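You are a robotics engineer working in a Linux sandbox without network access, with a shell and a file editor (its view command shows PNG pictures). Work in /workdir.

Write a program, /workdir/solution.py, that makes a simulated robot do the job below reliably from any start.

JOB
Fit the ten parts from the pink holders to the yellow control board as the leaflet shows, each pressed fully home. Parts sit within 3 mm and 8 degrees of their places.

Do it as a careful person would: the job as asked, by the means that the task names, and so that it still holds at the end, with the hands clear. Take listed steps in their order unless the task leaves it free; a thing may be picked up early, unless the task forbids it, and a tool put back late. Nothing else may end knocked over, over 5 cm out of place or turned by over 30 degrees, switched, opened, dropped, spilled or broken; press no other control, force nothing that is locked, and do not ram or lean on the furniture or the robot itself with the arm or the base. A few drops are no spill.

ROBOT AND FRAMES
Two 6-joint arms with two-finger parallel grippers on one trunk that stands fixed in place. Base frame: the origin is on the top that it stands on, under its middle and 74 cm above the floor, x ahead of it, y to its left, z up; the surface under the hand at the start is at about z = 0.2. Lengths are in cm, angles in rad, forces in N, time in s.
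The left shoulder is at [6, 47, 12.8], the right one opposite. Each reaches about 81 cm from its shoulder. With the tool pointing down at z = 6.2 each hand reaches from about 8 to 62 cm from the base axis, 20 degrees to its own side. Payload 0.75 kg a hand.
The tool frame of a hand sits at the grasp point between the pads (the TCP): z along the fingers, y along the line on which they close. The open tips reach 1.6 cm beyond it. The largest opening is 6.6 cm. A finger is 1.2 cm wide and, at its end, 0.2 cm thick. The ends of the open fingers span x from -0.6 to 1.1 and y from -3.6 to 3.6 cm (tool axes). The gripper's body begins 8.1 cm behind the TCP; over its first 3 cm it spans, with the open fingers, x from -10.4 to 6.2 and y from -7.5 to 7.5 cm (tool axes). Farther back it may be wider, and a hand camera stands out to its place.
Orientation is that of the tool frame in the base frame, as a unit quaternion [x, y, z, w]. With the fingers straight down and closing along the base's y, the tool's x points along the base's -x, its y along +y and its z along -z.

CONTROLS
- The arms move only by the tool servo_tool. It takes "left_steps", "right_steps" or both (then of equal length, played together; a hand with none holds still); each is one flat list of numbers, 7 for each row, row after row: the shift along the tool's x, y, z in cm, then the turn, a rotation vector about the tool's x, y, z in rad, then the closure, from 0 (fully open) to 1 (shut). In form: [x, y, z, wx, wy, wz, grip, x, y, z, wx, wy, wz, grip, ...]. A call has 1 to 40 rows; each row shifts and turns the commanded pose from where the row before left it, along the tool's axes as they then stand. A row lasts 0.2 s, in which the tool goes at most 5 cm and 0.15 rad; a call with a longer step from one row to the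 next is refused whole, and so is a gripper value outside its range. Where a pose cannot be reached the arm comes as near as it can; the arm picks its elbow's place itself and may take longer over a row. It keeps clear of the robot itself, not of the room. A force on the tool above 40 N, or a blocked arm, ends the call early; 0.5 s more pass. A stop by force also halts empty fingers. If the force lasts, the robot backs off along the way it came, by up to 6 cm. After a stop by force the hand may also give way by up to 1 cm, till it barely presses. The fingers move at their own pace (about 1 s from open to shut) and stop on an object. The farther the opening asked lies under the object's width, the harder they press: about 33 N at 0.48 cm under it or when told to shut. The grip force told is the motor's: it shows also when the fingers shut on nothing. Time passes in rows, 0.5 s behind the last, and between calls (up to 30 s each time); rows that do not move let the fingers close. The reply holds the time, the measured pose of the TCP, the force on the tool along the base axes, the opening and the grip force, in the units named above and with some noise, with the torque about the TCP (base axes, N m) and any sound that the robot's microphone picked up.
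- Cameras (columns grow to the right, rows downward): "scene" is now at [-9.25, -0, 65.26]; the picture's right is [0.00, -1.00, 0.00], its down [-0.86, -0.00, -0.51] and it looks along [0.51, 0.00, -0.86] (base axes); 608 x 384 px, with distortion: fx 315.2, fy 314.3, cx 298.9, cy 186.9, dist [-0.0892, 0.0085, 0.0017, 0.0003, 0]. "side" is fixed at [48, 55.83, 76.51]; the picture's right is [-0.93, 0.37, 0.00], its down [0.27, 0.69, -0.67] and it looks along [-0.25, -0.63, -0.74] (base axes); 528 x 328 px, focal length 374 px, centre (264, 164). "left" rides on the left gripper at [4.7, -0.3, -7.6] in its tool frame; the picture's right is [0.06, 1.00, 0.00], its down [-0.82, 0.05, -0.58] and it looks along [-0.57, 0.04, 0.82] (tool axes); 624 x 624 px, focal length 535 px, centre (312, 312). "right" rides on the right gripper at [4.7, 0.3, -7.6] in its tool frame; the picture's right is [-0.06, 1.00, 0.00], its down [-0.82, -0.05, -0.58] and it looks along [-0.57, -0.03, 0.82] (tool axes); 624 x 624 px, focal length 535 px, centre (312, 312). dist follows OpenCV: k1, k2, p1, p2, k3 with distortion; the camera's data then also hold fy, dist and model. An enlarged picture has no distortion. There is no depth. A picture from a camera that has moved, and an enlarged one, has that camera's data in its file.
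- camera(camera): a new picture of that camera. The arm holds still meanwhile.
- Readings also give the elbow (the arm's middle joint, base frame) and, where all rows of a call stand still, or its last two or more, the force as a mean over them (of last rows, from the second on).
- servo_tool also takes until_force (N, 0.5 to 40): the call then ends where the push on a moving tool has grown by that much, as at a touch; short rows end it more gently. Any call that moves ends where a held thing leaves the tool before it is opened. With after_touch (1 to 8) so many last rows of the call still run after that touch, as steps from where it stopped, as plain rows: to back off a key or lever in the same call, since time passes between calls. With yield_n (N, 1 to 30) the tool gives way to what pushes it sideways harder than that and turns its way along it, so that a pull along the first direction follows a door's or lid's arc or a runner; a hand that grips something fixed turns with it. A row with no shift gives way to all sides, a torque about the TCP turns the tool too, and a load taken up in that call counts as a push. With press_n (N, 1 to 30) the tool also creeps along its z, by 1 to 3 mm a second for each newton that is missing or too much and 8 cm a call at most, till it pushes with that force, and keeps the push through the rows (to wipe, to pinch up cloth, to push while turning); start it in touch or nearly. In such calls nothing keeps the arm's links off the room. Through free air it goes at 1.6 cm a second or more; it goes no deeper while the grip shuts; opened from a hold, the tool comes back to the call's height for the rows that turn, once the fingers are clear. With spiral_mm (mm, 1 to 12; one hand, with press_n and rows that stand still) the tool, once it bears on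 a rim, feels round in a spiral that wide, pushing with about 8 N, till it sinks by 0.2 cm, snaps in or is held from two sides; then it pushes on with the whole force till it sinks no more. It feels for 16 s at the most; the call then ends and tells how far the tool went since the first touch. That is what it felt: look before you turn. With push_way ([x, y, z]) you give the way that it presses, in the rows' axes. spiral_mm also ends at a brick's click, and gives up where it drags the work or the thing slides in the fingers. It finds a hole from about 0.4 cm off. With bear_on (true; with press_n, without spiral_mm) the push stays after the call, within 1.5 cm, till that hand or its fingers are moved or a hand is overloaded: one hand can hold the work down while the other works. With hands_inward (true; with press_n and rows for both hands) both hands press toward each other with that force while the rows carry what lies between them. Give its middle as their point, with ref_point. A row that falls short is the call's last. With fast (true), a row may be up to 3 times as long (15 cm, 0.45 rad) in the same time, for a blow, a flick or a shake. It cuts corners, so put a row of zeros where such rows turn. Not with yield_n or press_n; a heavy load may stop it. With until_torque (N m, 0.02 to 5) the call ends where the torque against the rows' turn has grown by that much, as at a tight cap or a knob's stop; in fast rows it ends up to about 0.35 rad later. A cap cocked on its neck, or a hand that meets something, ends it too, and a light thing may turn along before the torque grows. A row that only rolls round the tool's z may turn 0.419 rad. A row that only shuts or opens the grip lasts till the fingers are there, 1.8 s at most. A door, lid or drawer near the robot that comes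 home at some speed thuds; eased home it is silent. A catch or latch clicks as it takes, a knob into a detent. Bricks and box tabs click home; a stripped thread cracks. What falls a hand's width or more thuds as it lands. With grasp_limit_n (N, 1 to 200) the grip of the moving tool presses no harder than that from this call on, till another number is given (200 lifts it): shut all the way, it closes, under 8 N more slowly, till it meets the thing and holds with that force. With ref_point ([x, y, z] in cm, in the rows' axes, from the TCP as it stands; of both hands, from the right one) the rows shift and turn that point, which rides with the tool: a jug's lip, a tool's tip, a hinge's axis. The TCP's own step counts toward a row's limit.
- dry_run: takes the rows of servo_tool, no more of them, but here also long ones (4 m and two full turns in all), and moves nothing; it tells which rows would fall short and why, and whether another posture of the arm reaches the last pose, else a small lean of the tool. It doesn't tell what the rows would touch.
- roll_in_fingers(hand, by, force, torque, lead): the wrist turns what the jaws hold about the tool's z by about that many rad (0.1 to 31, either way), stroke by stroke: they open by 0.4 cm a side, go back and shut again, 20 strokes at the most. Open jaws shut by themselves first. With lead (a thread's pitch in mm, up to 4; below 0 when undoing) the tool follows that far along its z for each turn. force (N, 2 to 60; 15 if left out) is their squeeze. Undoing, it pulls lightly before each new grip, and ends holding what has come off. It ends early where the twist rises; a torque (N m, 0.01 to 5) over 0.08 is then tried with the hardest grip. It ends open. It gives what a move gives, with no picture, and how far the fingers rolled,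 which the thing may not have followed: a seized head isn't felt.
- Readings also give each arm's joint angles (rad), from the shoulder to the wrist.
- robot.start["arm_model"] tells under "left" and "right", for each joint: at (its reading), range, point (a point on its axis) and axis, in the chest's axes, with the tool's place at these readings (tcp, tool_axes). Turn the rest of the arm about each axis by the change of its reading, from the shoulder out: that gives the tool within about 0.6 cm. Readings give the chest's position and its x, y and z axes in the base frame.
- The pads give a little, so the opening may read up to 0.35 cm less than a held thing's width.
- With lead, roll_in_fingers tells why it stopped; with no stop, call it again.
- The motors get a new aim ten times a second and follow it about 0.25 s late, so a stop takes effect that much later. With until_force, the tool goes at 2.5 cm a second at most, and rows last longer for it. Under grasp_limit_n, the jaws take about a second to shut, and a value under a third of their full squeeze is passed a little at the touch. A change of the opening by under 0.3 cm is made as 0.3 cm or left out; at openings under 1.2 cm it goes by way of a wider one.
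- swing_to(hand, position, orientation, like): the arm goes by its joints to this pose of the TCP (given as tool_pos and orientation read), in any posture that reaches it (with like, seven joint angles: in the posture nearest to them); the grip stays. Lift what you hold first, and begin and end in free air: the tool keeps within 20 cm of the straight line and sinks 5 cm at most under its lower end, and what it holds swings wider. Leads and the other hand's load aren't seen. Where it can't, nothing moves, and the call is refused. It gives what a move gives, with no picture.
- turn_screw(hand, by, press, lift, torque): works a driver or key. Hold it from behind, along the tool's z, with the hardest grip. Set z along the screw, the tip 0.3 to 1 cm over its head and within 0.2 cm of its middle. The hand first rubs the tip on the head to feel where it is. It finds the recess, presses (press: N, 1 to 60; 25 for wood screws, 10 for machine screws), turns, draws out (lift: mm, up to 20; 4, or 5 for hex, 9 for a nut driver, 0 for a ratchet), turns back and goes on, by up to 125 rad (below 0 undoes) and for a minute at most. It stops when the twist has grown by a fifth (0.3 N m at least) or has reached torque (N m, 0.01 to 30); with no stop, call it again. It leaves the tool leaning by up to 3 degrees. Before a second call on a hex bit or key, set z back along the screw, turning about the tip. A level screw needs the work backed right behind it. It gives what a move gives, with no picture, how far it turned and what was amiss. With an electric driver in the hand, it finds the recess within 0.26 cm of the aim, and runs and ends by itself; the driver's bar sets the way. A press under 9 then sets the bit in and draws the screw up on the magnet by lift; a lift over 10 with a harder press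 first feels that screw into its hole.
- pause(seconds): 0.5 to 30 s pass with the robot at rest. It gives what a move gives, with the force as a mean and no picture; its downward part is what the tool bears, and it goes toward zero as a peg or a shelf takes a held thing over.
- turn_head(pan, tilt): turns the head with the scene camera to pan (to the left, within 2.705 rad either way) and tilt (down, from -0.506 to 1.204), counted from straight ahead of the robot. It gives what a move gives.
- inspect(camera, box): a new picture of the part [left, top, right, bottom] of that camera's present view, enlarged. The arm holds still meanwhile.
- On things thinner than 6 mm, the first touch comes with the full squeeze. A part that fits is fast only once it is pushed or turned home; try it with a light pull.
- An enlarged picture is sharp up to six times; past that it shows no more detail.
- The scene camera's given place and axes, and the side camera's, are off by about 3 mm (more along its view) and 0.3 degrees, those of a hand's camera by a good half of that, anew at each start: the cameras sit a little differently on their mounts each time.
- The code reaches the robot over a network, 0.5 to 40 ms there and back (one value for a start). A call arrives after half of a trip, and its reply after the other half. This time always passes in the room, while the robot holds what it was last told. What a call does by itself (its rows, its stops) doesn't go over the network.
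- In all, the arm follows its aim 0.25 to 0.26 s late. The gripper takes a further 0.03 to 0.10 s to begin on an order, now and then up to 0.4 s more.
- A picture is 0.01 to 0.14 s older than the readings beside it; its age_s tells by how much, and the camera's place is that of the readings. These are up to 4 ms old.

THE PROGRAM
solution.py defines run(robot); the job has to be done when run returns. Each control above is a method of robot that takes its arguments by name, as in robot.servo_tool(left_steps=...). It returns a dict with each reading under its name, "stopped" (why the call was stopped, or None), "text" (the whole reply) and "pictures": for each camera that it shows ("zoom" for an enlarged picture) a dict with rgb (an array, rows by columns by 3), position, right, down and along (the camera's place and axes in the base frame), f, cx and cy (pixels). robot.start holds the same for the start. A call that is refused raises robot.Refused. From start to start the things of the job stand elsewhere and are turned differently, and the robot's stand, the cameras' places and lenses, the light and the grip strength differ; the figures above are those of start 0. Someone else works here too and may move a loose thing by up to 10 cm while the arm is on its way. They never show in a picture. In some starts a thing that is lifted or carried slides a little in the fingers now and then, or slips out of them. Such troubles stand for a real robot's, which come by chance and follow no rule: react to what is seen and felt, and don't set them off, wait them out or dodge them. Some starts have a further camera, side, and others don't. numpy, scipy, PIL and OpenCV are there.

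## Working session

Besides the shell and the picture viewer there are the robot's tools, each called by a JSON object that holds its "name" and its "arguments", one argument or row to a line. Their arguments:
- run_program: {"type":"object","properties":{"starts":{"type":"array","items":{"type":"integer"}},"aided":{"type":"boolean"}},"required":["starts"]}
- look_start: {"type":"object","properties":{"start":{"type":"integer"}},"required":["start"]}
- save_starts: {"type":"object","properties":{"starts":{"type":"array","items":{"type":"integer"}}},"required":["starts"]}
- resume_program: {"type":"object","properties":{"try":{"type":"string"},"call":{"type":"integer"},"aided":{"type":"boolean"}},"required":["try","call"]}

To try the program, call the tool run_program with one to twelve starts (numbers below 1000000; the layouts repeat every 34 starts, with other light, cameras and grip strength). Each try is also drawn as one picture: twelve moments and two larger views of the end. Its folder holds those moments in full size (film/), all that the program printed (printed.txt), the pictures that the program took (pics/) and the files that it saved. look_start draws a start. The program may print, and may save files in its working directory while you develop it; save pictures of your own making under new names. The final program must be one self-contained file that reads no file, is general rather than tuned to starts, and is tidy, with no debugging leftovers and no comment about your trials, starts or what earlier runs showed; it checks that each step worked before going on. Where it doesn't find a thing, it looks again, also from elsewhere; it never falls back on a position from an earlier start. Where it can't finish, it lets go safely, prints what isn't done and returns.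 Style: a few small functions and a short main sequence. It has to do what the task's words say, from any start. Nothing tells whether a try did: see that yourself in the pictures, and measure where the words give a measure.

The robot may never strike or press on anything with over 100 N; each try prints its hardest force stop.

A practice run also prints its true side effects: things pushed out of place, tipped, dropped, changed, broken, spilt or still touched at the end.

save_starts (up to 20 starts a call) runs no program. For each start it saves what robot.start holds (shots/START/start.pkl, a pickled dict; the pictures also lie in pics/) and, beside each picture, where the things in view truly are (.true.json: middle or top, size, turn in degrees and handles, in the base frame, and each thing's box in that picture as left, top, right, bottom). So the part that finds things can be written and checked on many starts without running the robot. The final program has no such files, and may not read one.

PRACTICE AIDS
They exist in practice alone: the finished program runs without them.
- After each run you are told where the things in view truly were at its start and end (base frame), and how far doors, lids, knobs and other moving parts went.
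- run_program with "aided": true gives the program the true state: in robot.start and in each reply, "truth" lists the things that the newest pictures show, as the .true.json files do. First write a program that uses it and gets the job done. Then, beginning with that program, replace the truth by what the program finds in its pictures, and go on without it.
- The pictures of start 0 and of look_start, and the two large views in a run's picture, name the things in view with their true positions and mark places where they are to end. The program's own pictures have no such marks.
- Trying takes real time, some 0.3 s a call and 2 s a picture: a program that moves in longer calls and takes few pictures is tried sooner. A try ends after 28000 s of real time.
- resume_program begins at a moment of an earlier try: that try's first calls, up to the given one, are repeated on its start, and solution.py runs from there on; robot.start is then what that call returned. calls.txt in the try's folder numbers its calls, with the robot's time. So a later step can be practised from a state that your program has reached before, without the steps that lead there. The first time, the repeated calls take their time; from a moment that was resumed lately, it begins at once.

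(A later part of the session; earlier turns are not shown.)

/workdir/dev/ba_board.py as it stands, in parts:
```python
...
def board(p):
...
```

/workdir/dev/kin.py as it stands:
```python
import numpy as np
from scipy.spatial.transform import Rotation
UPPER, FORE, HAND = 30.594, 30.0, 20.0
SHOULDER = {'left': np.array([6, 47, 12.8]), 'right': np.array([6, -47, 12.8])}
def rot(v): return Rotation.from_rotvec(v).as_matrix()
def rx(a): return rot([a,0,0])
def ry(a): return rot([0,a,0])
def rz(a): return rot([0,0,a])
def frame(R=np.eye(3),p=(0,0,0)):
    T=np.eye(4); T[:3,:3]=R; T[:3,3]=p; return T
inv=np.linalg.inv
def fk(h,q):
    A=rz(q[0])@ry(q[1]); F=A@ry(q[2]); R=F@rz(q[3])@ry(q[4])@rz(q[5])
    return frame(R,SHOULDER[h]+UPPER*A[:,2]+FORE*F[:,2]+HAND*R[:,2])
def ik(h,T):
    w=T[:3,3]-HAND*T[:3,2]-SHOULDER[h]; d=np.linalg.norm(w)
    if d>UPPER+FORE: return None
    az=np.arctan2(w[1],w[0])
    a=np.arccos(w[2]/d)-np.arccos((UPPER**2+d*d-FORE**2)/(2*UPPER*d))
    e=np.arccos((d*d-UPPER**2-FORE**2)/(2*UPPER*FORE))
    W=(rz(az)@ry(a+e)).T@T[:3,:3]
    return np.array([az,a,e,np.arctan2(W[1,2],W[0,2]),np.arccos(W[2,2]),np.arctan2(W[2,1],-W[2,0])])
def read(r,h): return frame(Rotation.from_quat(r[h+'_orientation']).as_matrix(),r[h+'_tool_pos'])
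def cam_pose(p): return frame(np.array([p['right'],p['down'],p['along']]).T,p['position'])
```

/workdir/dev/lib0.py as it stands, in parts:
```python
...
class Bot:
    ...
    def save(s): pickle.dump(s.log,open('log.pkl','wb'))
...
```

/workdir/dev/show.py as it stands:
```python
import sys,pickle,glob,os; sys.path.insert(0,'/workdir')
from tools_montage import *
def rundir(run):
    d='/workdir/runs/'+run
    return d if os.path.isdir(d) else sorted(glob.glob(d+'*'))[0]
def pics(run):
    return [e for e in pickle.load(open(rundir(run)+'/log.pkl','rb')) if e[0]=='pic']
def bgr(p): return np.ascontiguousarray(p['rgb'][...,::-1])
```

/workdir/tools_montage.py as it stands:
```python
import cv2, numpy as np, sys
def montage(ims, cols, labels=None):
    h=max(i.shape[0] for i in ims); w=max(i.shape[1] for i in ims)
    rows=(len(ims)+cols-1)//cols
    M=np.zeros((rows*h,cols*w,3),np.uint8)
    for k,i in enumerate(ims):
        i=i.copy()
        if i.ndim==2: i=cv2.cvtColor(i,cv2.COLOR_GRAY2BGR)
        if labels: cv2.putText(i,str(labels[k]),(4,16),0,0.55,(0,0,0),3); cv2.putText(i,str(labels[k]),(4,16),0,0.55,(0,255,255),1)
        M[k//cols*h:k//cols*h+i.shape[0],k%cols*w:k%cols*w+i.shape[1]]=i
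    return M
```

```bash
cd /workdir; cat > tmp/q.py <<'E'
import sys; sys.path.insert(0,'/workdir/dev')
from show import *
from kin import *
import json
L=pickle.load(open(rundir('009')+'/log.pkl','rb'))
g=[e for e in L if e[0]=='go']
print({k:v for k,v in g[5][4].items() if k!='truth'})
# stiffness regression: J^T F vs cmd-meas
X=[];Y=[]
for e in g:
    h=e[1]; r=e[4]; T=read(r,h); q=ik(h,T); qc=ik(h,frame(e[3],e[2]))
    J=np.zeros((6,6))
    for j in range(6):
        d=np.zeros(6); d[j]=1e-5; T2=fk(h,q+d); T1=fk(h,q)
        J[:3,j]=(T2[:3,3]-T1[:3,3])/1e-5/100; J[3:,j]=Rotation.from_matrix(T2[:3,:3]@T1[:3,:3].T).as_rotvec()/1e-5
    X.append(qc-q); Y.append(J.T@np.r_[r[h+'_contact_force'],r[h+'_ft_torque']])
X=np.array(X);Y=np.array(Y)
for j in range(6): print(j,np.polyfit(X[:,j],Y[:,j],1),np.corrcoef(X[:,j],Y[:,j])[0,1],X[:,j].std())
for s in range(34):
    T={}
    for c in('scene','side','left','right'):
        f=f'shots/{s}/pics/000_{c}.true.json'
        if os.path.exists(f):
            d=json.load(open(f))
            for t in (d if isinstance(d,list) else d['things']): T[(t['name'],tuple(t['centre']))]=t
    P=[t for t in T.values() if any(w in t['name'] for w in('relay','fuse','terminal','display','knob'))]
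    O=[t for t in T.values() if not any(w in t['name'] for w in('holder','leaflet'))]
    d=sorted((round(float(np.hypot(*(np.array(a['centre'])-b['centre'])[:2])),1),a['name'][-9:],b['name'][-9:]) for a in P for b in O if a is not b)
    odd=[(t['name'][-9:],t['centre'],t['tilt']) for t in P if t['foot_top_z'][0]>.35 or min(abs(t['tilt']-x) for x in(0,90,180))>8]
    print(s,len(P),d[0],odd)
E
python3 tmp/q.py
```

```text
{'stopped': None, 'text': "time_s: 16.3\nleft_tool_pos: [23.81, 34.08, 20.02]\nleft_orientation: [0.0, 1.0, -0.005, -0.001]\nleft_contact_force: [2.3, -0.7, 0.3]\nleft_mean force: [1.7, -2.01, 0.79]\nleft_ft_torque: [-0.02, 0.03, 0.03]\nleft_finger_gap: 6.61\nleft_grasp_force: 0.0\nleft_joint angles: [0.62, -0.459, 0.0, 2.108, 0.009, 1.489, 0.618]\nleft_elbow: [-0.5, 51.6, 42.31]\nright_tool_pos: [26.99, -9.84, 9.43]\nright_orientation: [0.985, -0.171, 0.004, 0.003]\nright_contact_force: [-3.5, -5.8, -1.5]\nright_mean force: [-4.04, -6.03, -1.3]\nright_ft_torque: [0.07, -0.03, -0.07]\nright_finger_gap: 6.61\nright_grasp_force: 0.1\nright_joint angles: [1.061, 0.3, 0.0, 1.62, -0.012, 1.225, -1.731]\nright_elbow: [13.1, -34.31, 39.69]\nright joints allow a turn about the tool's z of: [4.712, -1.222]\nchest position: [-0.01, 0.0, 12.79]\nchest axes: [[1.0, 0.0, 0.0], [0.0, 1.0, 0.0], [0.0, 0.0, 1.0]]\nhead pan, tilt: [0.0, 1.0]", 'time_s': 16.3, 'left_tool_pos': [23.81, 34.08, 20.02], 'left_orientation': [0.0, 1.0, -0.005, -0.001], 'left_contact_force': [2.3, -0.7, 0.3], 'left_mean force': [1.7, -2.01, 0.79], 'left_ft_torque': [-0.02, 0.03, 0.03], 'left_finger_gap': 6.61, 'left_grasp_force': 0.0, 'left_joint angles': [0.62, -0.459, 0.0, 2.108, 0.009, 1.489, 0.618], 'left_elbow': [-0.5, 51.6, 42.31], 'right_tool_pos': [26.99, -9.84, 9.43], 'right_orientation':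 [0.985, -0.171, 0.004, 0.003], 'right_contact_force': [-3.5, -5.8, -1.5], 'right_mean force': [-4.04, -6.03, -1.3], 'right_ft_torque': [0.07, -0.03, -0.07], 'right_finger_gap': 6.61, 'right_grasp_force': 0.1, 'right_joint angles': [1.061, 0.3, 0.0, 1.62, -0.012, 1.225, -1.731], 'right_elbow': [13.1, -34.31, 39.69], "right joints allow a turn about the tool's z of": [4.712, -1.222], 'chest position': [-0.01, 0.0, 12.79], 'chest axes': [[1.0, 0.0, 0.0], [0.0, 1.0, 0.0], [0.0, 0.0, 1.0]], 'head pan, tilt': [0.0, 1.0]}
0 [-29.67351449  -0.0802063 ] -0.3437038150335387 0.003991914198055408
1 [22.33997492  0.21301337] 0.3413888838053064 0.00969082120820109
2 [-2.20270135e+02  1.69401988e-02] -0.8310923195450035 0.00808254876320252
3 [-14.84307506   0.02782792] -0.586473147575409 0.006904183159392619
4 [93.43052747  0.37508636] 0.3184566332712908 0.004747954065539771
5 [-7.24956454  0.01018587] -0.7015699561282699 0.008597060810408095
0 9 (5.6, 'lack knob', 'ller card') [('lack knob', [32.9, -19.9, 2.8], 0)]
1 9 (5.1, 'inal plug', 'lade fuse') [('ay module', [23.9, -18.3, 1.1], 40)]
2 9 (6.0, 'inal plug', 'lade fuse') []
3 9 (5.5, '-in relay', 'inal plug') []
4 9 (6.3, 'inal plug', 'lade fuse') [('-in relay', [36.5, -5.7, 1.6], 75), ('lack knob', [28.6, -30.5, 2.8], 0)]
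5 9 (6.1, 'lade fuse', 'thumb nut') []
6 9 (6.4, 'ay module', 'lade fuse') [('ay module', [40.5, -6.0, 1.1], 40)]
7 9 (7.2, '-in relay', 'inal plug') []
8 9 (7.7, 'lack knob', 'lade fuse') []
9 9 (7.2, 'lack knob', 'ller card') []
10 9 (5.2, 'lack knob', 'lade fuse') []
11 9 (5.7, '-in relay', 'lade fuse') []
12 9 (6.8, 'lade fuse', 'lade fuse') [('lade fuse', [41.0, -9.0, 0.8], 73)]
13 9 (4.6, 'lack knob', 'lade fuse') []
14 9 (3.5, '-in relay', 'inal plug') []
15 9 (5.6, '-in relay', 'inal plug') [('ay module', [15.9, -20.7, 1.0], 42)]
16 9 (8.9, 'inal plug', 'lade fuse') []
17 9 (5.4, 'inal plug', 'lack knob') [('ay module', [22.0, -29.3, 1.1], 40)]
18 9 (6.6, 'lack knob', 'lade fuse') []
19 9 (5.5, 'ay module', 'lade fuse') [('ay module', [38.8, -4.3, 1.1], 40)]
20 9 (5.9, '-in relay', 'ay module') [('lade fuse', [19.0, 3.8, 0.9], 70), ('inal plug', [33.3, 10.9, 1.3], 111), ('ay module', [35.9, -7.1, 1.2], 11)]
21 9 (5.6, '-in relay', 'inal plug') []
22 9 (7.3, '-in relay', 'ay module') [('inal plug', [17.7, 5.7, 1.0], 67)]
23 9 (6.4, '-in relay', 'inal plug') [('-in relay', [36.3, -3.2, 1.6], 70)]
24 9 (5.5, 'inal plug', 'thumb nut') [('ay module', [40.4, -4.2, 1.1], 40)]
25 9 (5.7, '-in relay', 'lade fuse') [('inal plug', [23.0, 6.1, 1.3], 102)]
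26 9 (5.5, '-in relay', 'lade fuse') []
27 9 (6.8, '-in relay', 'inal plug') [('lade fuse', [33.4, -15.5, 0.8], 79)]
28 9 (5.4, 'ay module', 'lack knob') []
29 9 (7.3, 'inal plug', 'lade fuse') []
30 9 (6.3, '-in relay', 'thumb nut') [('inal plug', [18.9, -9.0, 1.1], 99), ('lack knob', [20.8, -23.6, 2.8], 0)]
31 9 (5.2, 'inal plug', 'inal plug') []
32 9 (5.6, '-in relay', 'lade fuse') []
33 9 (4.9, 'inal plug', 'lade fuse') [('-in relay', [28.4, 11.9, 1.6], 72), ('lade fuse', [21.0, 10.2, 1.2], 110), ('lack knob', [27.7, -24.5, 2.8], 0)]
```

```bash
cd /workdir; cat > tmp/q.py <<'E'
import sys; sys.path.insert(0,'/workdir/dev')
from show import *
P=pics('009')
print([(i,e[1],e[2]) for i,e in enumerate(P)][:12], {k:v for k,v in P[6][3].items() if k!='rgb'})
cv2.imwrite('tmp/a.png',montage([bgr(P[i][3]) for i in(3,5,6,10,12,20)],3))
E
python3 tmp/q.py
```

```text
[(0, 'scene', 'full'), (1, 'scene', 'board'), (2, 'scene', 'board'), (3, 'scene', 'board'), (4, 'side', 'full'), (5, 'side', 'board'), (6, 'right', 'board'), (7, 'right', 'boardzoom'), (8, 'right', 'board'), (9, 'right', 'boardzoom'), (10, 'right', 'board'), (11, 'right', 'boardzoom')] {'position': array([12.96, -8.23, 17.11]), 'right': array([ 0.0555,  0.9985, -0.004 ]), 'down': array([ 0.8181, -0.0432,  0.5735]), 'along': array([ 0.5724, -0.035 , -0.8192]), 'f': 535.0, 'cx': 312.0, 'cy': 312.0, 'age_s': 0.108}
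```

View /workdir/tmp/a.png

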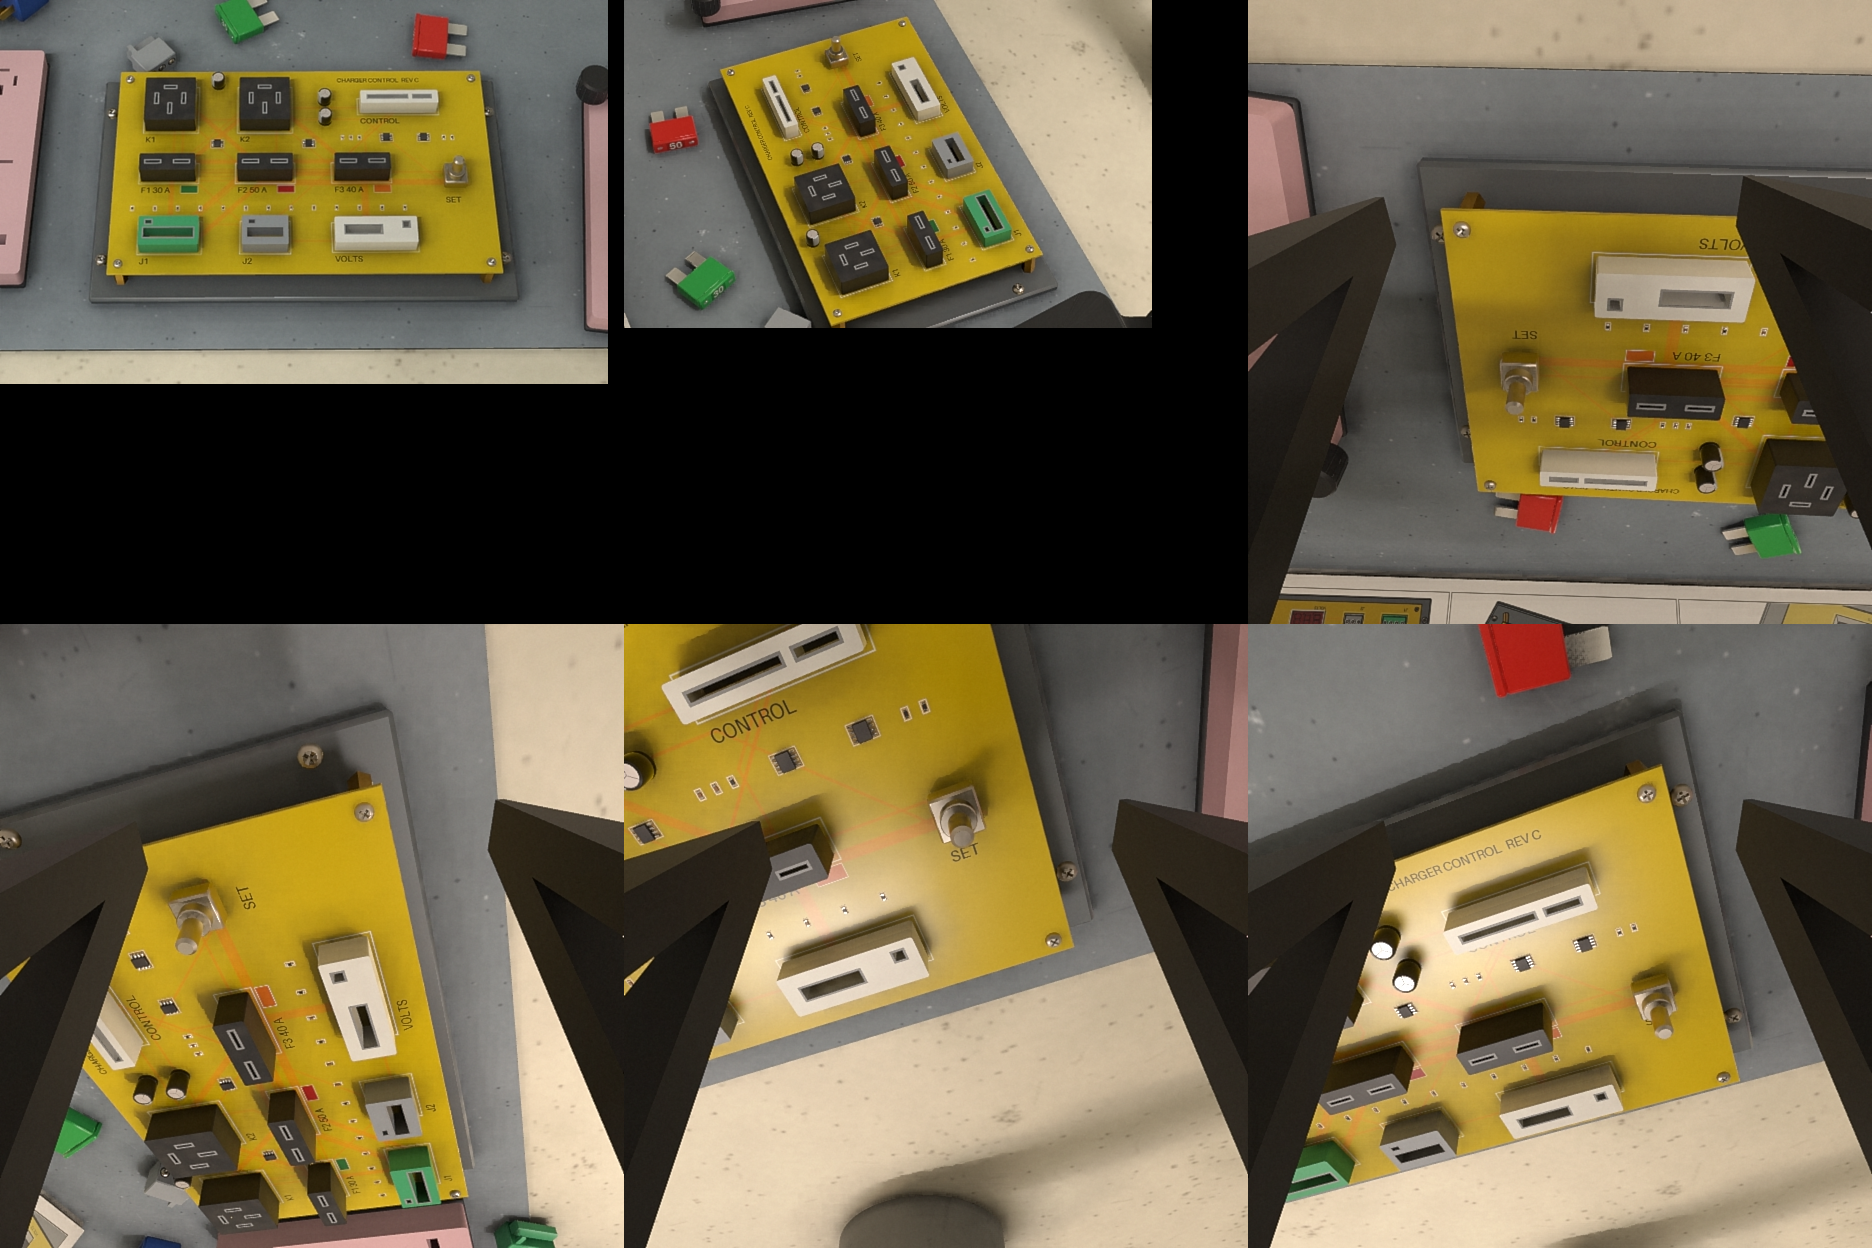

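```bash
cd /workdir; mkdir -p src; cat > src/10_geometry.py <<'E'
"""Fits ten loose parts to the control board.

Parts and board are known as simple solids whose edges are fitted to the pictures. A part that lies
on its side is stood upright by passing it from one hand to the other. It is then steered into its
socket by the hand camera, pressed home with the fingertips and checked. Lengths are in cm.
"""
import itertools

import cv2
import numpy as np
from numpy.linalg import inv, norm
from scipy.optimize import least_squares
from scipy.spatial import ConvexHull
from scipy.spatial.transform import Rotation

PI = np.pi


class Setback(Exception):
    """A step did not work out; it may be tried afresh."""


# ---------------------------------------------------------------- geometry

def unit(v):
    return v / (norm(v, axis=-1, keepdims=True) + 1e-12)


def rot(x=0.0, y=0.0, z=0.0):
    """The rotation matrix of a rotation vector."""
    return cv2.Rodrigues(np.array([x, y, z], float))[0]


def rotvec(R):
    return Rotation.from_matrix(R[:3, :3]).as_rotvec()


def frame(R=np.eye(3), p=(0, 0, 0)):
    T = np.eye(4)
    T[:3, :3], T[:3, 3] = R, p
    return T


def shift(x=0.0, y=0.0, z=0.0):
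    return frame(p=(x, y, z))


def turn(x=0.0, y=0.0, z=0.0):
    return frame(rot(x, y, z))


def apply(T, points):
    return np.asarray(points) @ T[:3, :3].T + T[:3, 3]


def between(A, B, share):
    return frame(A[:3, :3] @ rot(*share * rotvec(inv(A) @ B)), A[:3, 3] + share * (B - A)[:3, 3])


def difference(A, B):
    """Shift and turn that lead from pose B to pose A, along the world's axes."""
    return np.r_[(A - B)[:3, 3], rotvec(A[:3, :3] @ B[:3, :3].T)]


def raising(direction):
    """The smallest rotation that makes a direction point up."""
    n = unit(np.array(direction, float))
    axis = unit(np.cross(n, [0, 0, 1])) if abs(n[2]) < 0.99999 else np.array([1.0, 0, 0])
    return rot(*axis * np.arccos(np.clip(n[2], -1, 1)))


# ---------------------------------------------------------------- kinematics

UPPER_ARM, FOREARM, HAND = 30.594, 30.0, 20.0
SHOULDERS = {"left": np.array([6, 47, 12.8]), "right": np.array([6, -47, 12.8])}
JOINT_LOW = np.array([-2.9, -1.5, 0.3, -2.2, 0.3, -2.96])
JOINT_HIGH = np.array([2.9, 1.33, 2.8, 2.2, 2.1, 2.96])
DOWN = np.diag([-1.0, 1, -1])


def chain(side, q):
    """Elbow, wrist and tool pose at the joint angles q."""
    upper = rot(z=q[0]) @ rot(y=q[1])
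    fore = upper @ rot(y=q[2])
    tool = fore @ rot(z=q[3]) @ rot(y=q[4]) @ rot(z=q[5])
    elbow = SHOULDERS[side] + UPPER_ARM * upper[:, 2]
    wrist = elbow + FOREARM * fore[:, 2]
    return elbow, wrist, frame(tool, wrist + HAND * tool[:, 2])


def forward(side, q):
    return chain(side, q)[2]


def backward(side, T):
    """The joint angles for a tool pose; a pose out of reach gives a straight elbow."""
    wrist = T[:3, 3] - HAND * T[:3, 2] - SHOULDERS[side]
    d = np.clip(norm(wrist), 1, UPPER_ARM + FOREARM - 1e-6)
    azimuth = np.arctan2(wrist[1], wrist[0])
    lift = np.arccos(wrist[2] / norm(wrist)) - np.arccos((UPPER_ARM**2 + d * d - FOREARM**2) / (2 * UPPER_ARM * d))
    bend = np.arccos((d * d - UPPER_ARM**2 - FOREARM**2) / (2 * UPPER_ARM * FOREARM))
    W = (rot(z=azimuth) @ rot(y=lift + bend)).T @ T[:3, :3]
    return np.array([azimuth, lift, bend, np.arctan2(W[1, 2], W[0, 2]), np.arccos(np.clip(W[2, 2], -1, 1)),
                     np.arctan2(W[2, 1], -W[2, 0])])


def leeway(q):
    """How far the nearest joint is from the end of its useful range."""
    return min((q - JOINT_LOW).min(), (JOINT_HIGH - q).min())


E
cat > tmp/q.py <<'E'
exec(open('src/10_geometry.py').read())
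import pickle
for s in range(0,34,3):
    r=pickle.load(open(f'shots/{s}/start.pkl','rb')); o=[]
    for h in('left','right'):
        j=np.array(r[h+'_joint angles']); T=frame(Rotation.from_quat(r[h+'_orientation']).as_matrix(),r[h+'_tool_pos'])
        o.append(np.round(backward(h,T)-j[[0,1,3,4,5,6]],3))
    print(s,*o,r['chest position'],r['left_tool_pos'],r['right_tool_pos'],r['pictures']['scene']['position'])
E
python3 tmp/q.py
cat > dev/exp1.py <<'E'
exec(open('/workdir/src/10_geometry.py').read())
SLACK=np.array([5.5,12.5,9,6,3,6.5])*1e-3*.8
class Arm:
    def __init__(s,cell,side):
        s.cell,s.side=cell,side; s.aim=s.read(); s.bias=np.array([0,-.0075,0,0,0,0]); s.grip=0.
    def read(s):
        r=s.cell.reply; return backward(s.side,frame(Rotation.from_quat(r[s.side+'_orientation']).as_matrix(),r[s.side+'_tool_pos']))
    def play(s,aims,rest=1,**kw):
        rows=[]
        for aim in aims:
            for n in itertools.count(1):
                P=[forward(s.side,s.aim+(aim-s.aim)*i/n) for i in range(n+1)]
                D=[inv(a)@b for a,b in zip(P,P[1:])]; R=[[*d[:3,3],*rotvec(d),s.grip] for d in D]
                if all(norm(r[:3])<4 and norm(r[3:6])<.14 for r in R): break
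            rows+=R; s.aim=aim
        rows+=[[0]*6+[s.grip]]*rest
        for i in range(0,len(rows),40):
            s.cell.reply=r=s.cell.robot.servo_tool(**{s.side+'_steps':[float(x) for row in rows[i:i+40] for x in row]},**kw)
            if r['stopped'] or not r['text'].startswith('time_s'): print('STOP',r['stopped'],r['text'].split('time_s')[0])
            if r['stopped']: s.aim=s.read(); break
    def step(s,q,rest=1):
        d=q-s.read(); mv=np.abs(d)>np.array([.4,.5,.7,1.5,1.5,2.5])*1e-3
        s.play([np.where(mv,q+s.bias+SLACK*np.sign(d),s.aim)],rest)
        s.bias=np.where(mv,s.aim-s.read()-SLACK*np.sign(d),s.bias)
class Cell: pass
def run(robot):
    np.set_printoptions(suppress=True,precision=2,linewidth=200)
    c=Cell(); c.robot=robot; c.reply=robot.start; L,R=Arm(c,'left'),Arm(c,'right')
    L.play([backward('left',frame(DOWN,[24,34,20]))])
    rng=np.random.default_rng(0)
    for k in range(10):
        T=frame(rot(z=1.57)@DOWN,np.array([28,-3,14])+rng.normal(size=3)*(3 if k%3==0 else .15)) if k%3==0 else shift(*rng.normal(size=3)*.15)@T
        q=backward('right',T); out=[]
        for i in range(5):
            R.step(q); out.append(str(difference(forward('right',R.read()),T)[:3]*10))
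        print(k,*out,R.bias*1e3)
    R.play([backward('right',frame(DOWN,[26,-22,18]))])
    B=rot(z=.6); P=np.array([20,0,16.])
    TL=frame(B@rot(x=-.785)@rot(z=1.57)@DOWN,P); TR=frame(B@rot(x=.785)@DOWN,P)
    print(backward('left',TL),backward('right',TR))
    L.grip=.55; R.grip=.7
    L.play([backward('left',TL)]); L.step(backward('left',TL))
    for back in(10,6,4,3,2,1.5,1,.5):
        q=backward('right',TR@shift(z=-back)); R.step(q); R.step(q)
        print(back,difference(forward('right',R.read()),TR@shift(z=-back))[:3],difference(forward('left',L.read()),TL)[:3],c.reply['right_contact_force'])
    robot.camera(camera='right');robot.camera(camera='left'); robot.inspect(camera='scene',box=[220,130,380,230])
    print(c.reply['text'])
E
echo "import sys; sys.path.insert(0,'/workdir/dev')
from exp1 import run" > solution.py
```

```text
0 [-2.127e+00  1.970e-01 -1.970e-01 -3.000e-03  2.000e-03 -2.116e+00] [ 0.001  0.197 -0.196  0.     0.002  0.002] [-0.01, 0.0, 12.79] [27.84, 7.67, 27.46] [28.97, -20.27, 28.81] [-9.25 -0.   65.26]
3 [-1.909e+00  1.950e-01 -1.960e-01 -2.000e-03  1.000e-03 -1.896e+00] [-0.     0.197 -0.198 -0.     0.002 -0.001] [-0.01, -0.01, 12.81] [34.64, 6.6, 22.62] [30.77, -28.41, 30.25] [-10.4    1.42  64.36]
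6 [-1.819  0.195 -0.195 -0.003 -0.    -1.804] [ 0.     0.195 -0.197 -0.001 -0.001  0.001] [-0.03, -0.01, 12.81] [33.14, 12.08, 22.74] [30.8, -17.28, 26.83] [-8.98 -0.35 65.55]
9 [-1.867  0.195 -0.197 -0.     0.    -1.855] [ 0.001  0.195 -0.197  0.     0.    -0.   ] [-0.0, 0.01, 12.79] [34.19, 8.91, 22.66] [35.56, -21.86, 22.8] [-9.49  1.25 65.12]
12 [-2.131e+00  1.960e-01 -1.970e-01  1.000e-03  1.000e-03 -2.118e+00] [-0.001  0.196 -0.198 -0.     0.     0.002] [-0.01, 0.01, 12.8] [28.01, 7.25, 27.73] [35.95, -21.11, 22.85] [-9.78 -1.35 64.86]
15 [-1.845  0.197 -0.198 -0.     0.    -1.833] [-0.001  0.197 -0.196  0.001  0.    -0.001] [-0.01, -0.01, 12.79] [33.74, 10.35, 22.71] [38.39, -24.74, 22.82] [-10.42   0.39  64.22]
18 [-0.007  0.196 -0.197  0.004  0.002 -0.004] [-0.     0.197 -0.198  0.     0.     0.   ] [-0.0, -0.01, 12.82] [39.37, 46.91, 20.17] [29.1, -34.7, 33.86] [-9.76 -2.3  65.13]
21 [-2.127e+00  1.970e-01 -1.970e-01  1.000e-03  1.000e-03 -2.114e+00] [ 0.     0.195 -0.195 -0.    -0.001  0.002] [0.01, 0.01, 12.81] [27.83, 7.72, 28.07] [29.21, -19.87, 28.93] [-10.6   -1.47  64.21]
24 [-1.846e+00  1.940e-01 -1.950e-01 -2.000e-03 -1.000e-03 -1.837e+00] [ 0.001  0.197 -0.198 -0.001  0.003  0.001] [0.01, 0.0, 12.79] [33.71, 10.39, 22.71] [31.34, -16.2, 25.25] [-8.58 -0.15 66.03]
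27 [-1.899  0.196 -0.197 -0.002  0.003 -1.885] [ 0.     0.196 -0.198  0.001  0.002 -0.   ] [0.0, 0.0, 12.79] [34.5, 7.19, 22.63] [33.07, -25.55, 27.03] [-8.69  1.   65.97]
30 [-1.815  0.196 -0.197 -0.004  0.002 -1.807] [-0.001  0.196 -0.198 -0.     0.001  0.   ] [-0.01, -0.0, 12.79] [33.16, 12.22, 25.52] [30.87, -17.15, 22.87] [-9.19  0.92 65.37]
33 [-1.870e+00  1.960e-01 -1.950e-01 -3.000e-03 -1.000e-03 -1.854e+00] [-0.     0.196 -0.195  0.001  0.     0.001] [0.02, -0.01, 12.8] [34.21, 8.73, 22.7] [35.47, -22.0, 22.85] [-9.62 -0.75 64.93]
```

{"name": "run_program", "arguments": {
  "starts": [0]
}}

```text
start 0: the program ran to its end; ended at 79 s after 73 calls; force stops 0; side effects: none; picture: runs/010_start0/film.png
truly, at the start (base frame, cm): blue plug-in relay middle [16.7, 26.5, 1.5], turned 164.0 degrees; blue plug-in relay middle [41.0, 16.5, 1.5], turned 138.0 degrees; green controller card middle [30.3, -24.9, 3.2], turned -97.0 degrees; green blade fuse middle [39.9, 1.3, 0.6], turned -152.0 degrees; red blade fuse middle [38.0, -11.1, 0.6], turned 173.0 degrees; orange blade fuse middle [47.6, 20.1, 0.6], turned 26.0 degrees; green terminal plug middle [17.3, 19.0, 0.9], turned 148.0 degrees; grey terminal plug middle [36.4, 7.5, 0.9], turned -50.0 degrees; red display module middle [40.5, -28.4, 1.3], turned 128.0 degrees; black knob middle [32.9, -19.9, 2.8], turned 33.0 degrees; pink parts holder middle [24.9, -24.2, 1.4], turned -97.0 degrees; pink parts holder middle [28.5, 19.5, 1.1], turned -90.0 degrees; control board leaflet middle [54.9, -8.7, 13.4], turned -87.0 degrees; brass thumb nut middle [23.4, 32.2, 0.9], turned 90.0 degrees; ferrite bar middle [30.5, 41.0, 0.7], turned -94.0 degrees; copper secondary coil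 middle [21.6, 41.0, 1.2], turned -86.0 degrees
truly, at the end (base frame, cm): blue plug-in relay middle [16.7, 26.5, 1.5], turned 164.0 degrees; blue plug-in relay middle [41.0, 16.5, 1.5], turned 138.0 degrees; green controller card middle [30.3, -24.9, 3.2], turned -97.0 degrees; green blade fuse middle [39.9, 1.3, 0.6], turned -152.0 degrees; red blade fuse middle [38.0, -11.1, 0.6], turned 173.0 degrees; orange blade fuse middle [47.6, 20.1, 0.6], turned 26.0 degrees; green terminal plug middle [17.3, 19.0, 0.9], turned 148.0 degrees; grey terminal plug middle [36.4, 7.5, 0.9], turned -50.0 degrees; red display module middle [40.5, -28.4, 1.3], turned 128.0 degrees; black knob middle [32.9, -19.9, 2.8], turned 33.0 degrees; pink parts holder middle [28.5, 19.5, 1.1], turned -90.0 degrees; pink parts holder middle [24.9, -24.2, 1.4], turned -97.0 degrees; control board leaflet middle [54.9, -8.7, 13.4], turned -87.0 degrees; brass thumb nut middle [23.4, 32.2, 0.9], turned 90.0 degrees; copper secondary coil middle [21.6, 41.0, 1.2], turned -86.0 degrees
  -0.68   3.93]
2 [-1.59 -0.95  1.5 ] [1.41 0.55 0.  ] [-2.29  0.85 -0.9 ] [ 0.11 -1.35 -0.7 ] [0.41 3.05 3.  ] [-1.08 -8.67 11.71 -1.36 -0.01 -1.24]
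3 [ 0.36 -2.6  -4.84] [-1.24 -1.5  -0.64] [ 1.46 -0.1   0.46] [-0.84  0.4   2.56] [ 0.76  0.4  -1.84] [-1.23 -8.49 -3.29  9.59  4.04  1.62]
4 [-1.55  0.43  0.13] [ 1.75 -0.67  0.03] [-0.85  0.23  0.43] [-0.85  0.83  0.23] [ 0.95 -1.07 -0.17] [-3.41 -8.89  0.36 12.6  -4.34 -4.11]
5 [-0.95  1.24 -0.3 ] [ 0.95 -0.36  0.6 ] [ 0.15  0.94 -0.9 ] [-0.15 -0.66  1.7 ] [ 0.85 -1.16  2.  ] [-1.52 -8.5   2.39  6.58 -0.52 -4.4 ]
6 [-0.95  0.52 -0.34] [-0.25  0.92 -3.14] [ 0.05 -0.98  1.16] [-1.85  1.52 -1.74] [ 0.95 -1.08  1.86] [ -2.53 -13.15   3.07   8.45  -1.56   3.6 ]
7 [-0.1   0.82  1.63] [ 0.8  -1.78 -3.77] [ 1.1  -1.08 -0.17] [-0.6  -0.88  1.13] [0.6  0.12 2.53] [  0.52 -12.58   6.52   2.77  -0.81   0.51]
8 [1.35 1.18 1.54] [-0.75 -1.02 -0.76] [-0.65 -1.02 -0.66] [ 0.45 -0.52  0.74] [-0.35  0.48  0.34] [ -1.06 -15.64  14.76   2.76  -7.73  -1.65]
9 [-0.65 -1.67 -2.51] [-0.65 -1.17 -1.01] [0.95 0.63 2.19] [ 1.05 -0.17 -0.71] [-0.95 -0.87  1.59] [-2.19 -5.54 -2.59  8.15 -1.44  0.2 ]
[-1.4   0.28  1.71  0.65  0.51  2.24] [1.01 0.45 1.46 0.85 1.04 0.03]
10 [ 0.03 -0.12  0.02] [0.08 0.15 0.11] [-3.1, -3.5, -1.4]
6 [ 0.03 -0.12 -0.26] [0.08 0.12 0.1 ] [-3.8, -4.5, -1.6]
4 [-0.05 -0.08 -0.16] [0.08 0.09 0.12] [-2.3, -1.7, 0.5]
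3 [ 0.09 -0.02 -0.04] [0.05 0.07 0.13] [1.6, 0.1, 2.7]
2 [ 0.21 -0.06  0.02] [ 0.08  0.13 -0.04] [2.4, -2.3, 5.0]
1.5 [ 0.48 -0.1  -0.04] [ 0.13  0.34 -0.42] [3.3, -6.7, 5.6]
1 [ 0.48 -0.22 -0.08] [-0.11  0.51 -0.8 ] [1.2, -16.4, 4.9]
0.5 [ 0.42 -0.23 -0.13] [-0.34  0.68 -1.24] [11.5, -10.2, 4.0]
time_s: 79.1
left_tool_pos: [19.66, 0.68, 14.76]
left_orientation: [0.826, -0.43, 0.326, 0.164]
left_contact_force: [-5.7, 10.7, -0.8]
left_ft_torque: [0.24, 0.17, 0.37]
left_finger_gap: 3.02
left_grasp_force: 0.6
left_joint angles: [1.41, 0.089, 0.0, 1.922, -0.644, 0.531, -2.229]
left_elbow: [7.4, 38.49, 42.2]
right_tool_pos: [20.62, -0.52, 16.22]
right_orientation: [-0.267, 0.885, 0.364, -0.112]
right_contact_force: [11.5, -10.2, 4.0]
right_ft_torque: [-0.19, 0.01, 0.06]
right_finger_gap: 2.15
right_grasp_force: 4.4
right_joint angles: [0.998, 0.248, 0.0, 1.663, 0.843, 1.047, 0.04]
right_elbow: [13.1, -36.0, 40.38]
right joints allow a turn about the tool's z of: [2.967, -2.967]
chest position: [-0.01, 0.0, 12.79]
chest axes: [[1.0, 0.0, 0.0], [0.0, 1.0, 0.0], [0.0, 0.0, 1.0]]
head pan, tilt: [0.0, 1.033]
```

```bash
cd /workdir; cat > dev/exp2.py <<'E'
from exp1 import *
import pickle
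def run(robot):
    np.set_printoptions(suppress=True,precision=1,linewidth=200)
    c=Cell(); c.robot=robot; c.reply=robot.start; L,R=Arm(c,'left'),Arm(c,'right')
    L.play([backward('left',frame(DOWN,[24,34,20]))])
    q0=backward('right',frame(rot(z=1.57)@DOWN,[28,-3,14])); R.play([q0],3)
    log=[]
    def rec(): log.append(np.r_[c.reply['time_s'],(R.aim-q0)*1e3,(R.read()-q0)*1e3])
    rec()
    for s,n in((1.5,20),(0,3),(-1.5,30),(0,3),(1.5,25)):
        for i in range(n):
            R.play([R.aim+s*1e-3]); rec()
    for s in(-4,)*10+(4,)*10:
        R.play([R.aim+s*1e-3]); rec()
    for s in(-30,30)*3:
        R.play([R.aim+s*1e-3*(i+1)/10 for i in range(10)]); rec()
    for s in(-30,30)*3:
        R.play([R.aim+s*1e-3]); rec()
    np.save('log.npy',np.array(log))
E
echo "import sys; sys.path.insert(0,'/workdir/dev')
from exp2 import run" > solution.py
cat > dev/plot.py <<'E'
import cv2,numpy as np
def plot(curves,w=600,h=300,title=''):
    im=np.full((h,w,3),255,np.uint8); A=np.vstack([np.c_[x,y] for x,y in curves]); lo,hi=A.min(0),A.max(0)+1e-9
    cols=[(0,0,200),(200,0,0),(0,150,0),(0,0,0),(200,0,200),(0,150,200)]
    for k,(x,y) in enumerate(curves):
        P=((np.c_[x,y]-lo)/(hi-lo)*[w-20,-(h-30)]+[10,h-10]).astype('i4')
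        cv2.polylines(im,[P],False,cols[k%6],1,cv2.LINE_AA)
        for p in P: cv2.circle(im,tuple(p),2,cols[k%6],-1)
    cv2.putText(im,f'{title} x {lo[0]:.1f}..{hi[0]:.1f} y {lo[1]:.2f}..{hi[1]:.2f}',(5,14),0,.45,(0,0,0),1); return im
E
```

```text
(no output)
```

{"name": "run_program", "arguments": {
  "starts": [0]
}}

```text
start 0: the program ran to its end; ended at 121 s after 115 calls; force stops 0; side effects: none; picture: runs/011_start0/film.png
truly, at the start (base frame, cm): blue plug-in relay middle [16.7, 26.5, 1.5], turned 164.0 degrees; blue plug-in relay middle [41.0, 16.5, 1.5], turned 138.0 degrees; green controller card middle [30.3, -24.9, 3.2], turned -97.0 degrees; green blade fuse middle [39.9, 1.3, 0.6], turned -152.0 degrees; red blade fuse middle [38.0, -11.1, 0.6], turned 173.0 degrees; orange blade fuse middle [47.6, 20.1, 0.6], turned 26.0 degrees; green terminal plug middle [17.3, 19.0, 0.9], turned 148.0 degrees; grey terminal plug middle [36.4, 7.5, 0.9], turned -50.0 degrees; red display module middle [40.5, -28.4, 1.3], turned 128.0 degrees; black knob middle [32.9, -19.9, 2.8], turned 33.0 degrees; pink parts holder middle [24.9, -24.2, 1.4], turned -97.0 degrees; pink parts holder middle [28.5, 19.5, 1.1], turned -90.0 degrees; control board leaflet middle [54.9, -8.7, 13.4], turned -87.0 degrees; brass thumb nut middle [23.4, 32.2, 0.9], turned 90.0 degrees; ferrite bar middle [30.5, 41.0, 0.7], turned -94.0 degrees; copper secondary coil middle [21.6, 41.0, 1.2], turned -86.0 degrees
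truly, at the end (base frame, cm): blue plug-in relay middle [16.7, 26.5, 1.5], turned 164.0 degrees; blue plug-in relay middle [41.0, 16.5, 1.5], turned 138.0 degrees; green controller card middle [30.3, -24.9, 3.2], turned -97.0 degrees; green blade fuse middle [39.9, 1.3, 0.6], turned -152.0 degrees; red blade fuse middle [38.0, -11.1, 0.6], turned 173.0 degrees; orange blade fuse middle [47.6, 20.1, 0.6], turned 26.0 degrees; green terminal plug middle [17.3, 19.0, 0.9], turned 148.0 degrees; grey terminal plug middle [36.4, 7.5, 0.9], turned -50.0 degrees; red display module middle [40.5, -28.4, 1.3], turned 128.0 degrees; black knob middle [32.9, -19.9, 2.8], turned 33.0 degrees; brass thumb nut middle [23.4, 32.2, 0.9], turned 90.0 degrees; copper secondary coil middle [21.6, 41.0, 1.2], turned -86.0 degrees; ferrite bar middle [30.5, 41.0, 0.7], turned -94.0 degrees; pink parts holder middle [24.9, -24.2, 1.4], turned -97.0 degrees; pink parts holder middle [28.5, 19.5, 1.1], turned -90.0 degrees; control board leaflet middle [54.9, -8.7, 13.4], turned -87.0 degrees
```

```bash
cd /workdir; python3 -c "
import sys; sys.path.insert(0,'dev')
from plot import *; from show import *
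L=np.load(rundir('011')+'/log.npy'); i=np.arange(len(L))
cv2.imwrite('tmp/a.png',montage([plot([(i,L[:,1+j]),(i,L[:,7+j])],900,330,str(j)) for j in range(6)],2))
"
```

```text
(no output)
```

View /workdir/tmp/a.png

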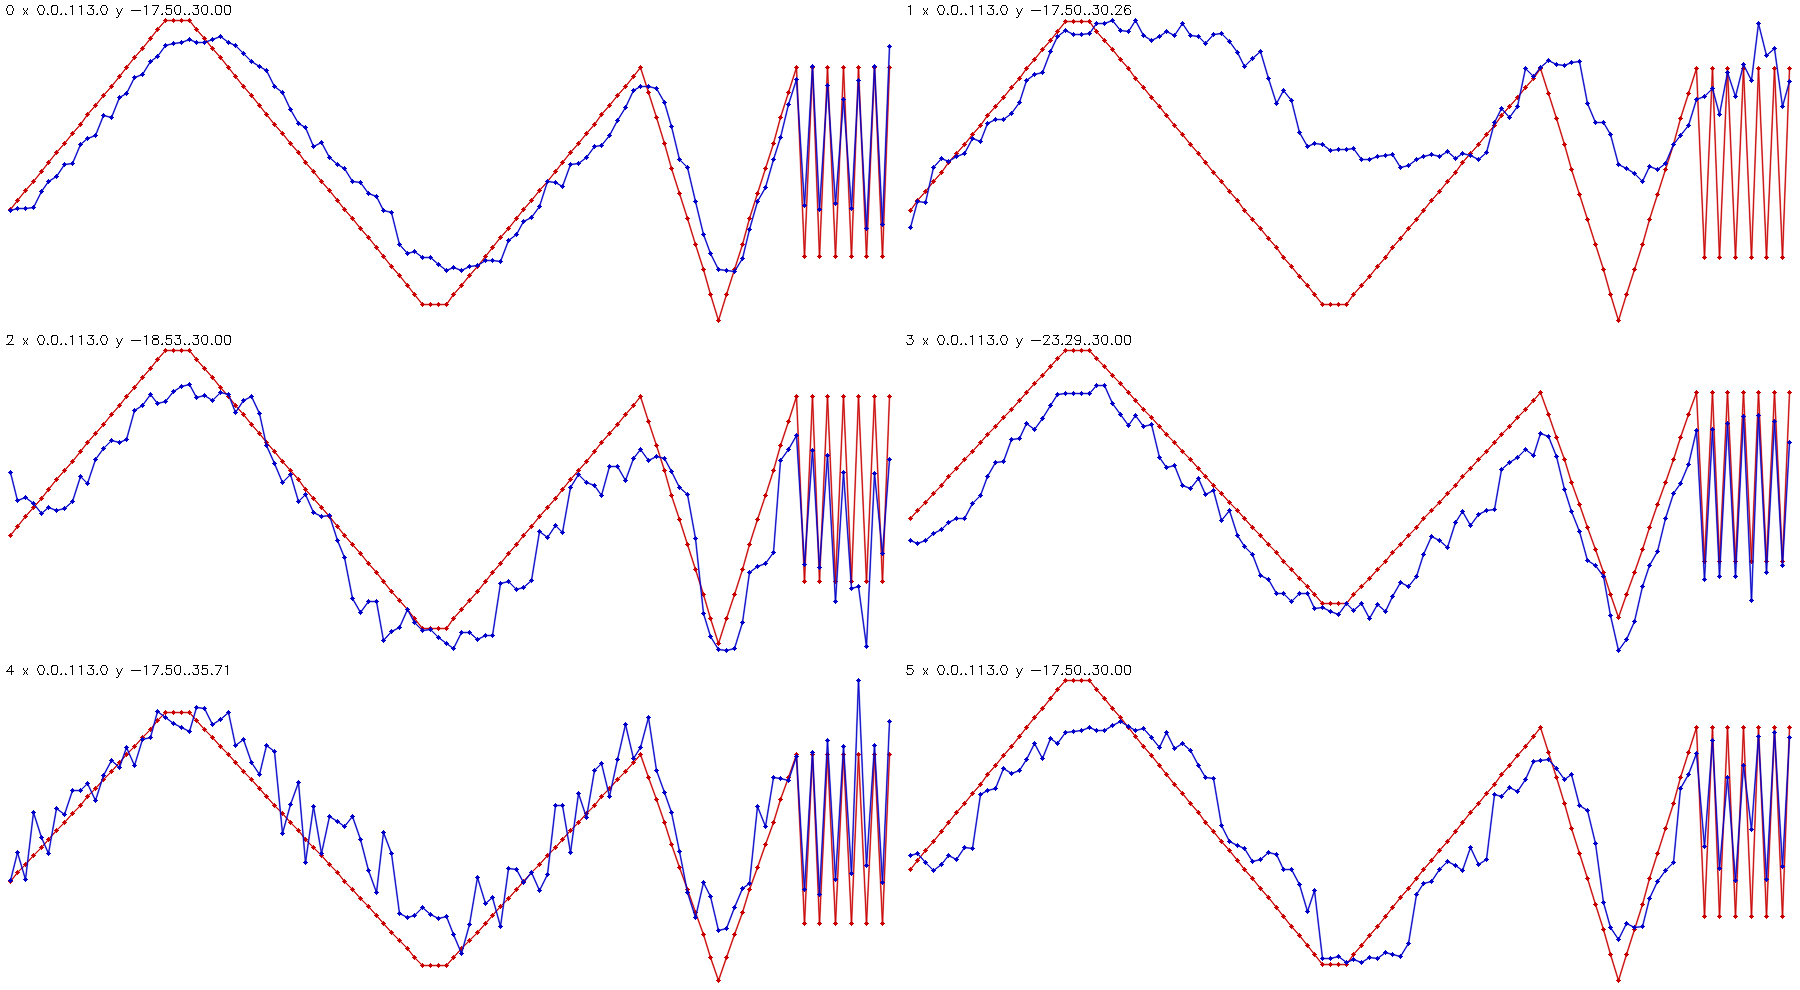

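```bash
cd /workdir; cat > dev/exp2.py <<'E'
from exp1 import *
import pickle
def run(robot):
    np.set_printoptions(suppress=True,precision=1,linewidth=200)
    c=Cell(); c.robot=robot; c.reply=robot.start; L,R=Arm(c,'left'),Arm(c,'right')
    L.play([backward('left',frame(DOWN,[24,34,20]))])
    q0=backward('right',frame(rot(z=1.57)@DOWN,[28,-3,12])); R.play([q0],3)
    log=[]
    def rec():
        j=np.array(c.reply['right_joint angles'])[[0,1,3,4,5,6]]+[0,.197,-.197,0,0,0]
        log.append(np.r_[c.reply['time_s'],(R.aim-q0)*1e3,(j-q0)*1e3,rot(z=-q0[0])@(np.array(c.reply['right_tool_pos'])-[28,-3,12])*10])
    rec()
    for j,k in((4,2),(0,1),(1,2),(3,2)):
      for s,n in((1,12),(0,3),(-1,24),(0,3),(1,12)):
        for i in range(n):
            R.play([R.aim+np.eye(6)[j]*s*k*1e-3],0); rec()
    np.save('log.npy',np.array(log))
E
```

```text
(no output)
```

{"name": "run_program", "arguments": {
  "starts": [0]
}}

```text
start 0: the program ran to its end; ended at 162 s after 218 calls; force stops 0; side effects: none; picture: runs/012_start0/film.png
truly, at the start (base frame, cm): blue plug-in relay middle [16.7, 26.5, 1.5], turned 164.0 degrees; blue plug-in relay middle [41.0, 16.5, 1.5], turned 138.0 degrees; green controller card middle [30.3, -24.9, 3.2], turned -97.0 degrees; green blade fuse middle [39.9, 1.3, 0.6], turned -152.0 degrees; red blade fuse middle [38.0, -11.1, 0.6], turned 173.0 degrees; orange blade fuse middle [47.6, 20.1, 0.6], turned 26.0 degrees; green terminal plug middle [17.3, 19.0, 0.9], turned 148.0 degrees; grey terminal plug middle [36.4, 7.5, 0.9], turned -50.0 degrees; red display module middle [40.5, -28.4, 1.3], turned 128.0 degrees; black knob middle [32.9, -19.9, 2.8], turned 33.0 degrees; pink parts holder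 middle [24.9, -24.2, 1.4], turned -97.0 degrees; pink parts holder middle [28.5, 19.5, 1.1], turned -90.0 degrees; control board leaflet middle [54.9, -8.7, 13.4], turned -87.0 degrees; brass thumb nut middle [23.4, 32.2, 0.9], turned 90.0 degrees; ferrite bar middle [30.5, 41.0, 0.7], turned -94.0 degrees; copper secondary coil middle [21.6, 41.0, 1.2], turned -86.0 degrees
truly, at the end (base frame, cm): blue plug-in relay middle [16.7, 26.5, 1.5], turned 164.0 degrees; blue plug-in relay middle [41.0, 16.5, 1.5], turned 138.0 degrees; green controller card middle [30.3, -24.9, 3.2], turned -97.0 degrees; green blade fuse middle [39.9, 1.3, 0.6], turned -152.0 degrees; red blade fuse middle [38.0, -11.1, 0.6], turned 173.0 degrees; orange blade fuse middle [47.6, 20.1, 0.6], turned 26.0 degrees; green terminal plug middle [17.3, 19.0, 0.9], turned 148.0 degrees; grey terminal plug middle [36.4, 7.5, 0.9], turned -50.0 degrees; red display module middle [40.5, -28.4, 1.3], turned 128.0 degrees; black knob middle [32.9, -19.9, 2.8], turned 33.0 degrees; brass thumb nut middle [23.4, 32.2, 0.9], turned 90.0 degrees; copper secondary coil middle [21.6, 41.0, 1.2], turned -86.0 degrees; ferrite bar middle [30.5, 41.0, 0.7], turned -94.0 degrees; pink parts holder middle [24.9, -24.2, 1.4], turned -97.0 degrees; pink parts holder middle [28.5, 19.5, 1.1], turned -90.0 degrees; control board leaflet middle [54.9, -8.7, 13.4], turned -87.0 degrees
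```

```bash
cd /workdir; python3 -c "
import sys; sys.path.insert(0,'dev')
from plot import *; from show import *
L=np.load(rundir('012')+'/log.npy'); i=np.arange(len(L))
cv2.imwrite('tmp/a.png',montage([plot([(i,L[:,1+j]),(i,L[:,7+j])],900,260,str(j)) for j in range(6)]+[plot([(i,L[:,13]),(i,L[:,14])],900,260,'radial,tang'),plot([(i,L[:,15])],900,260,'z')],2))
"
```

```text
(no output)
```

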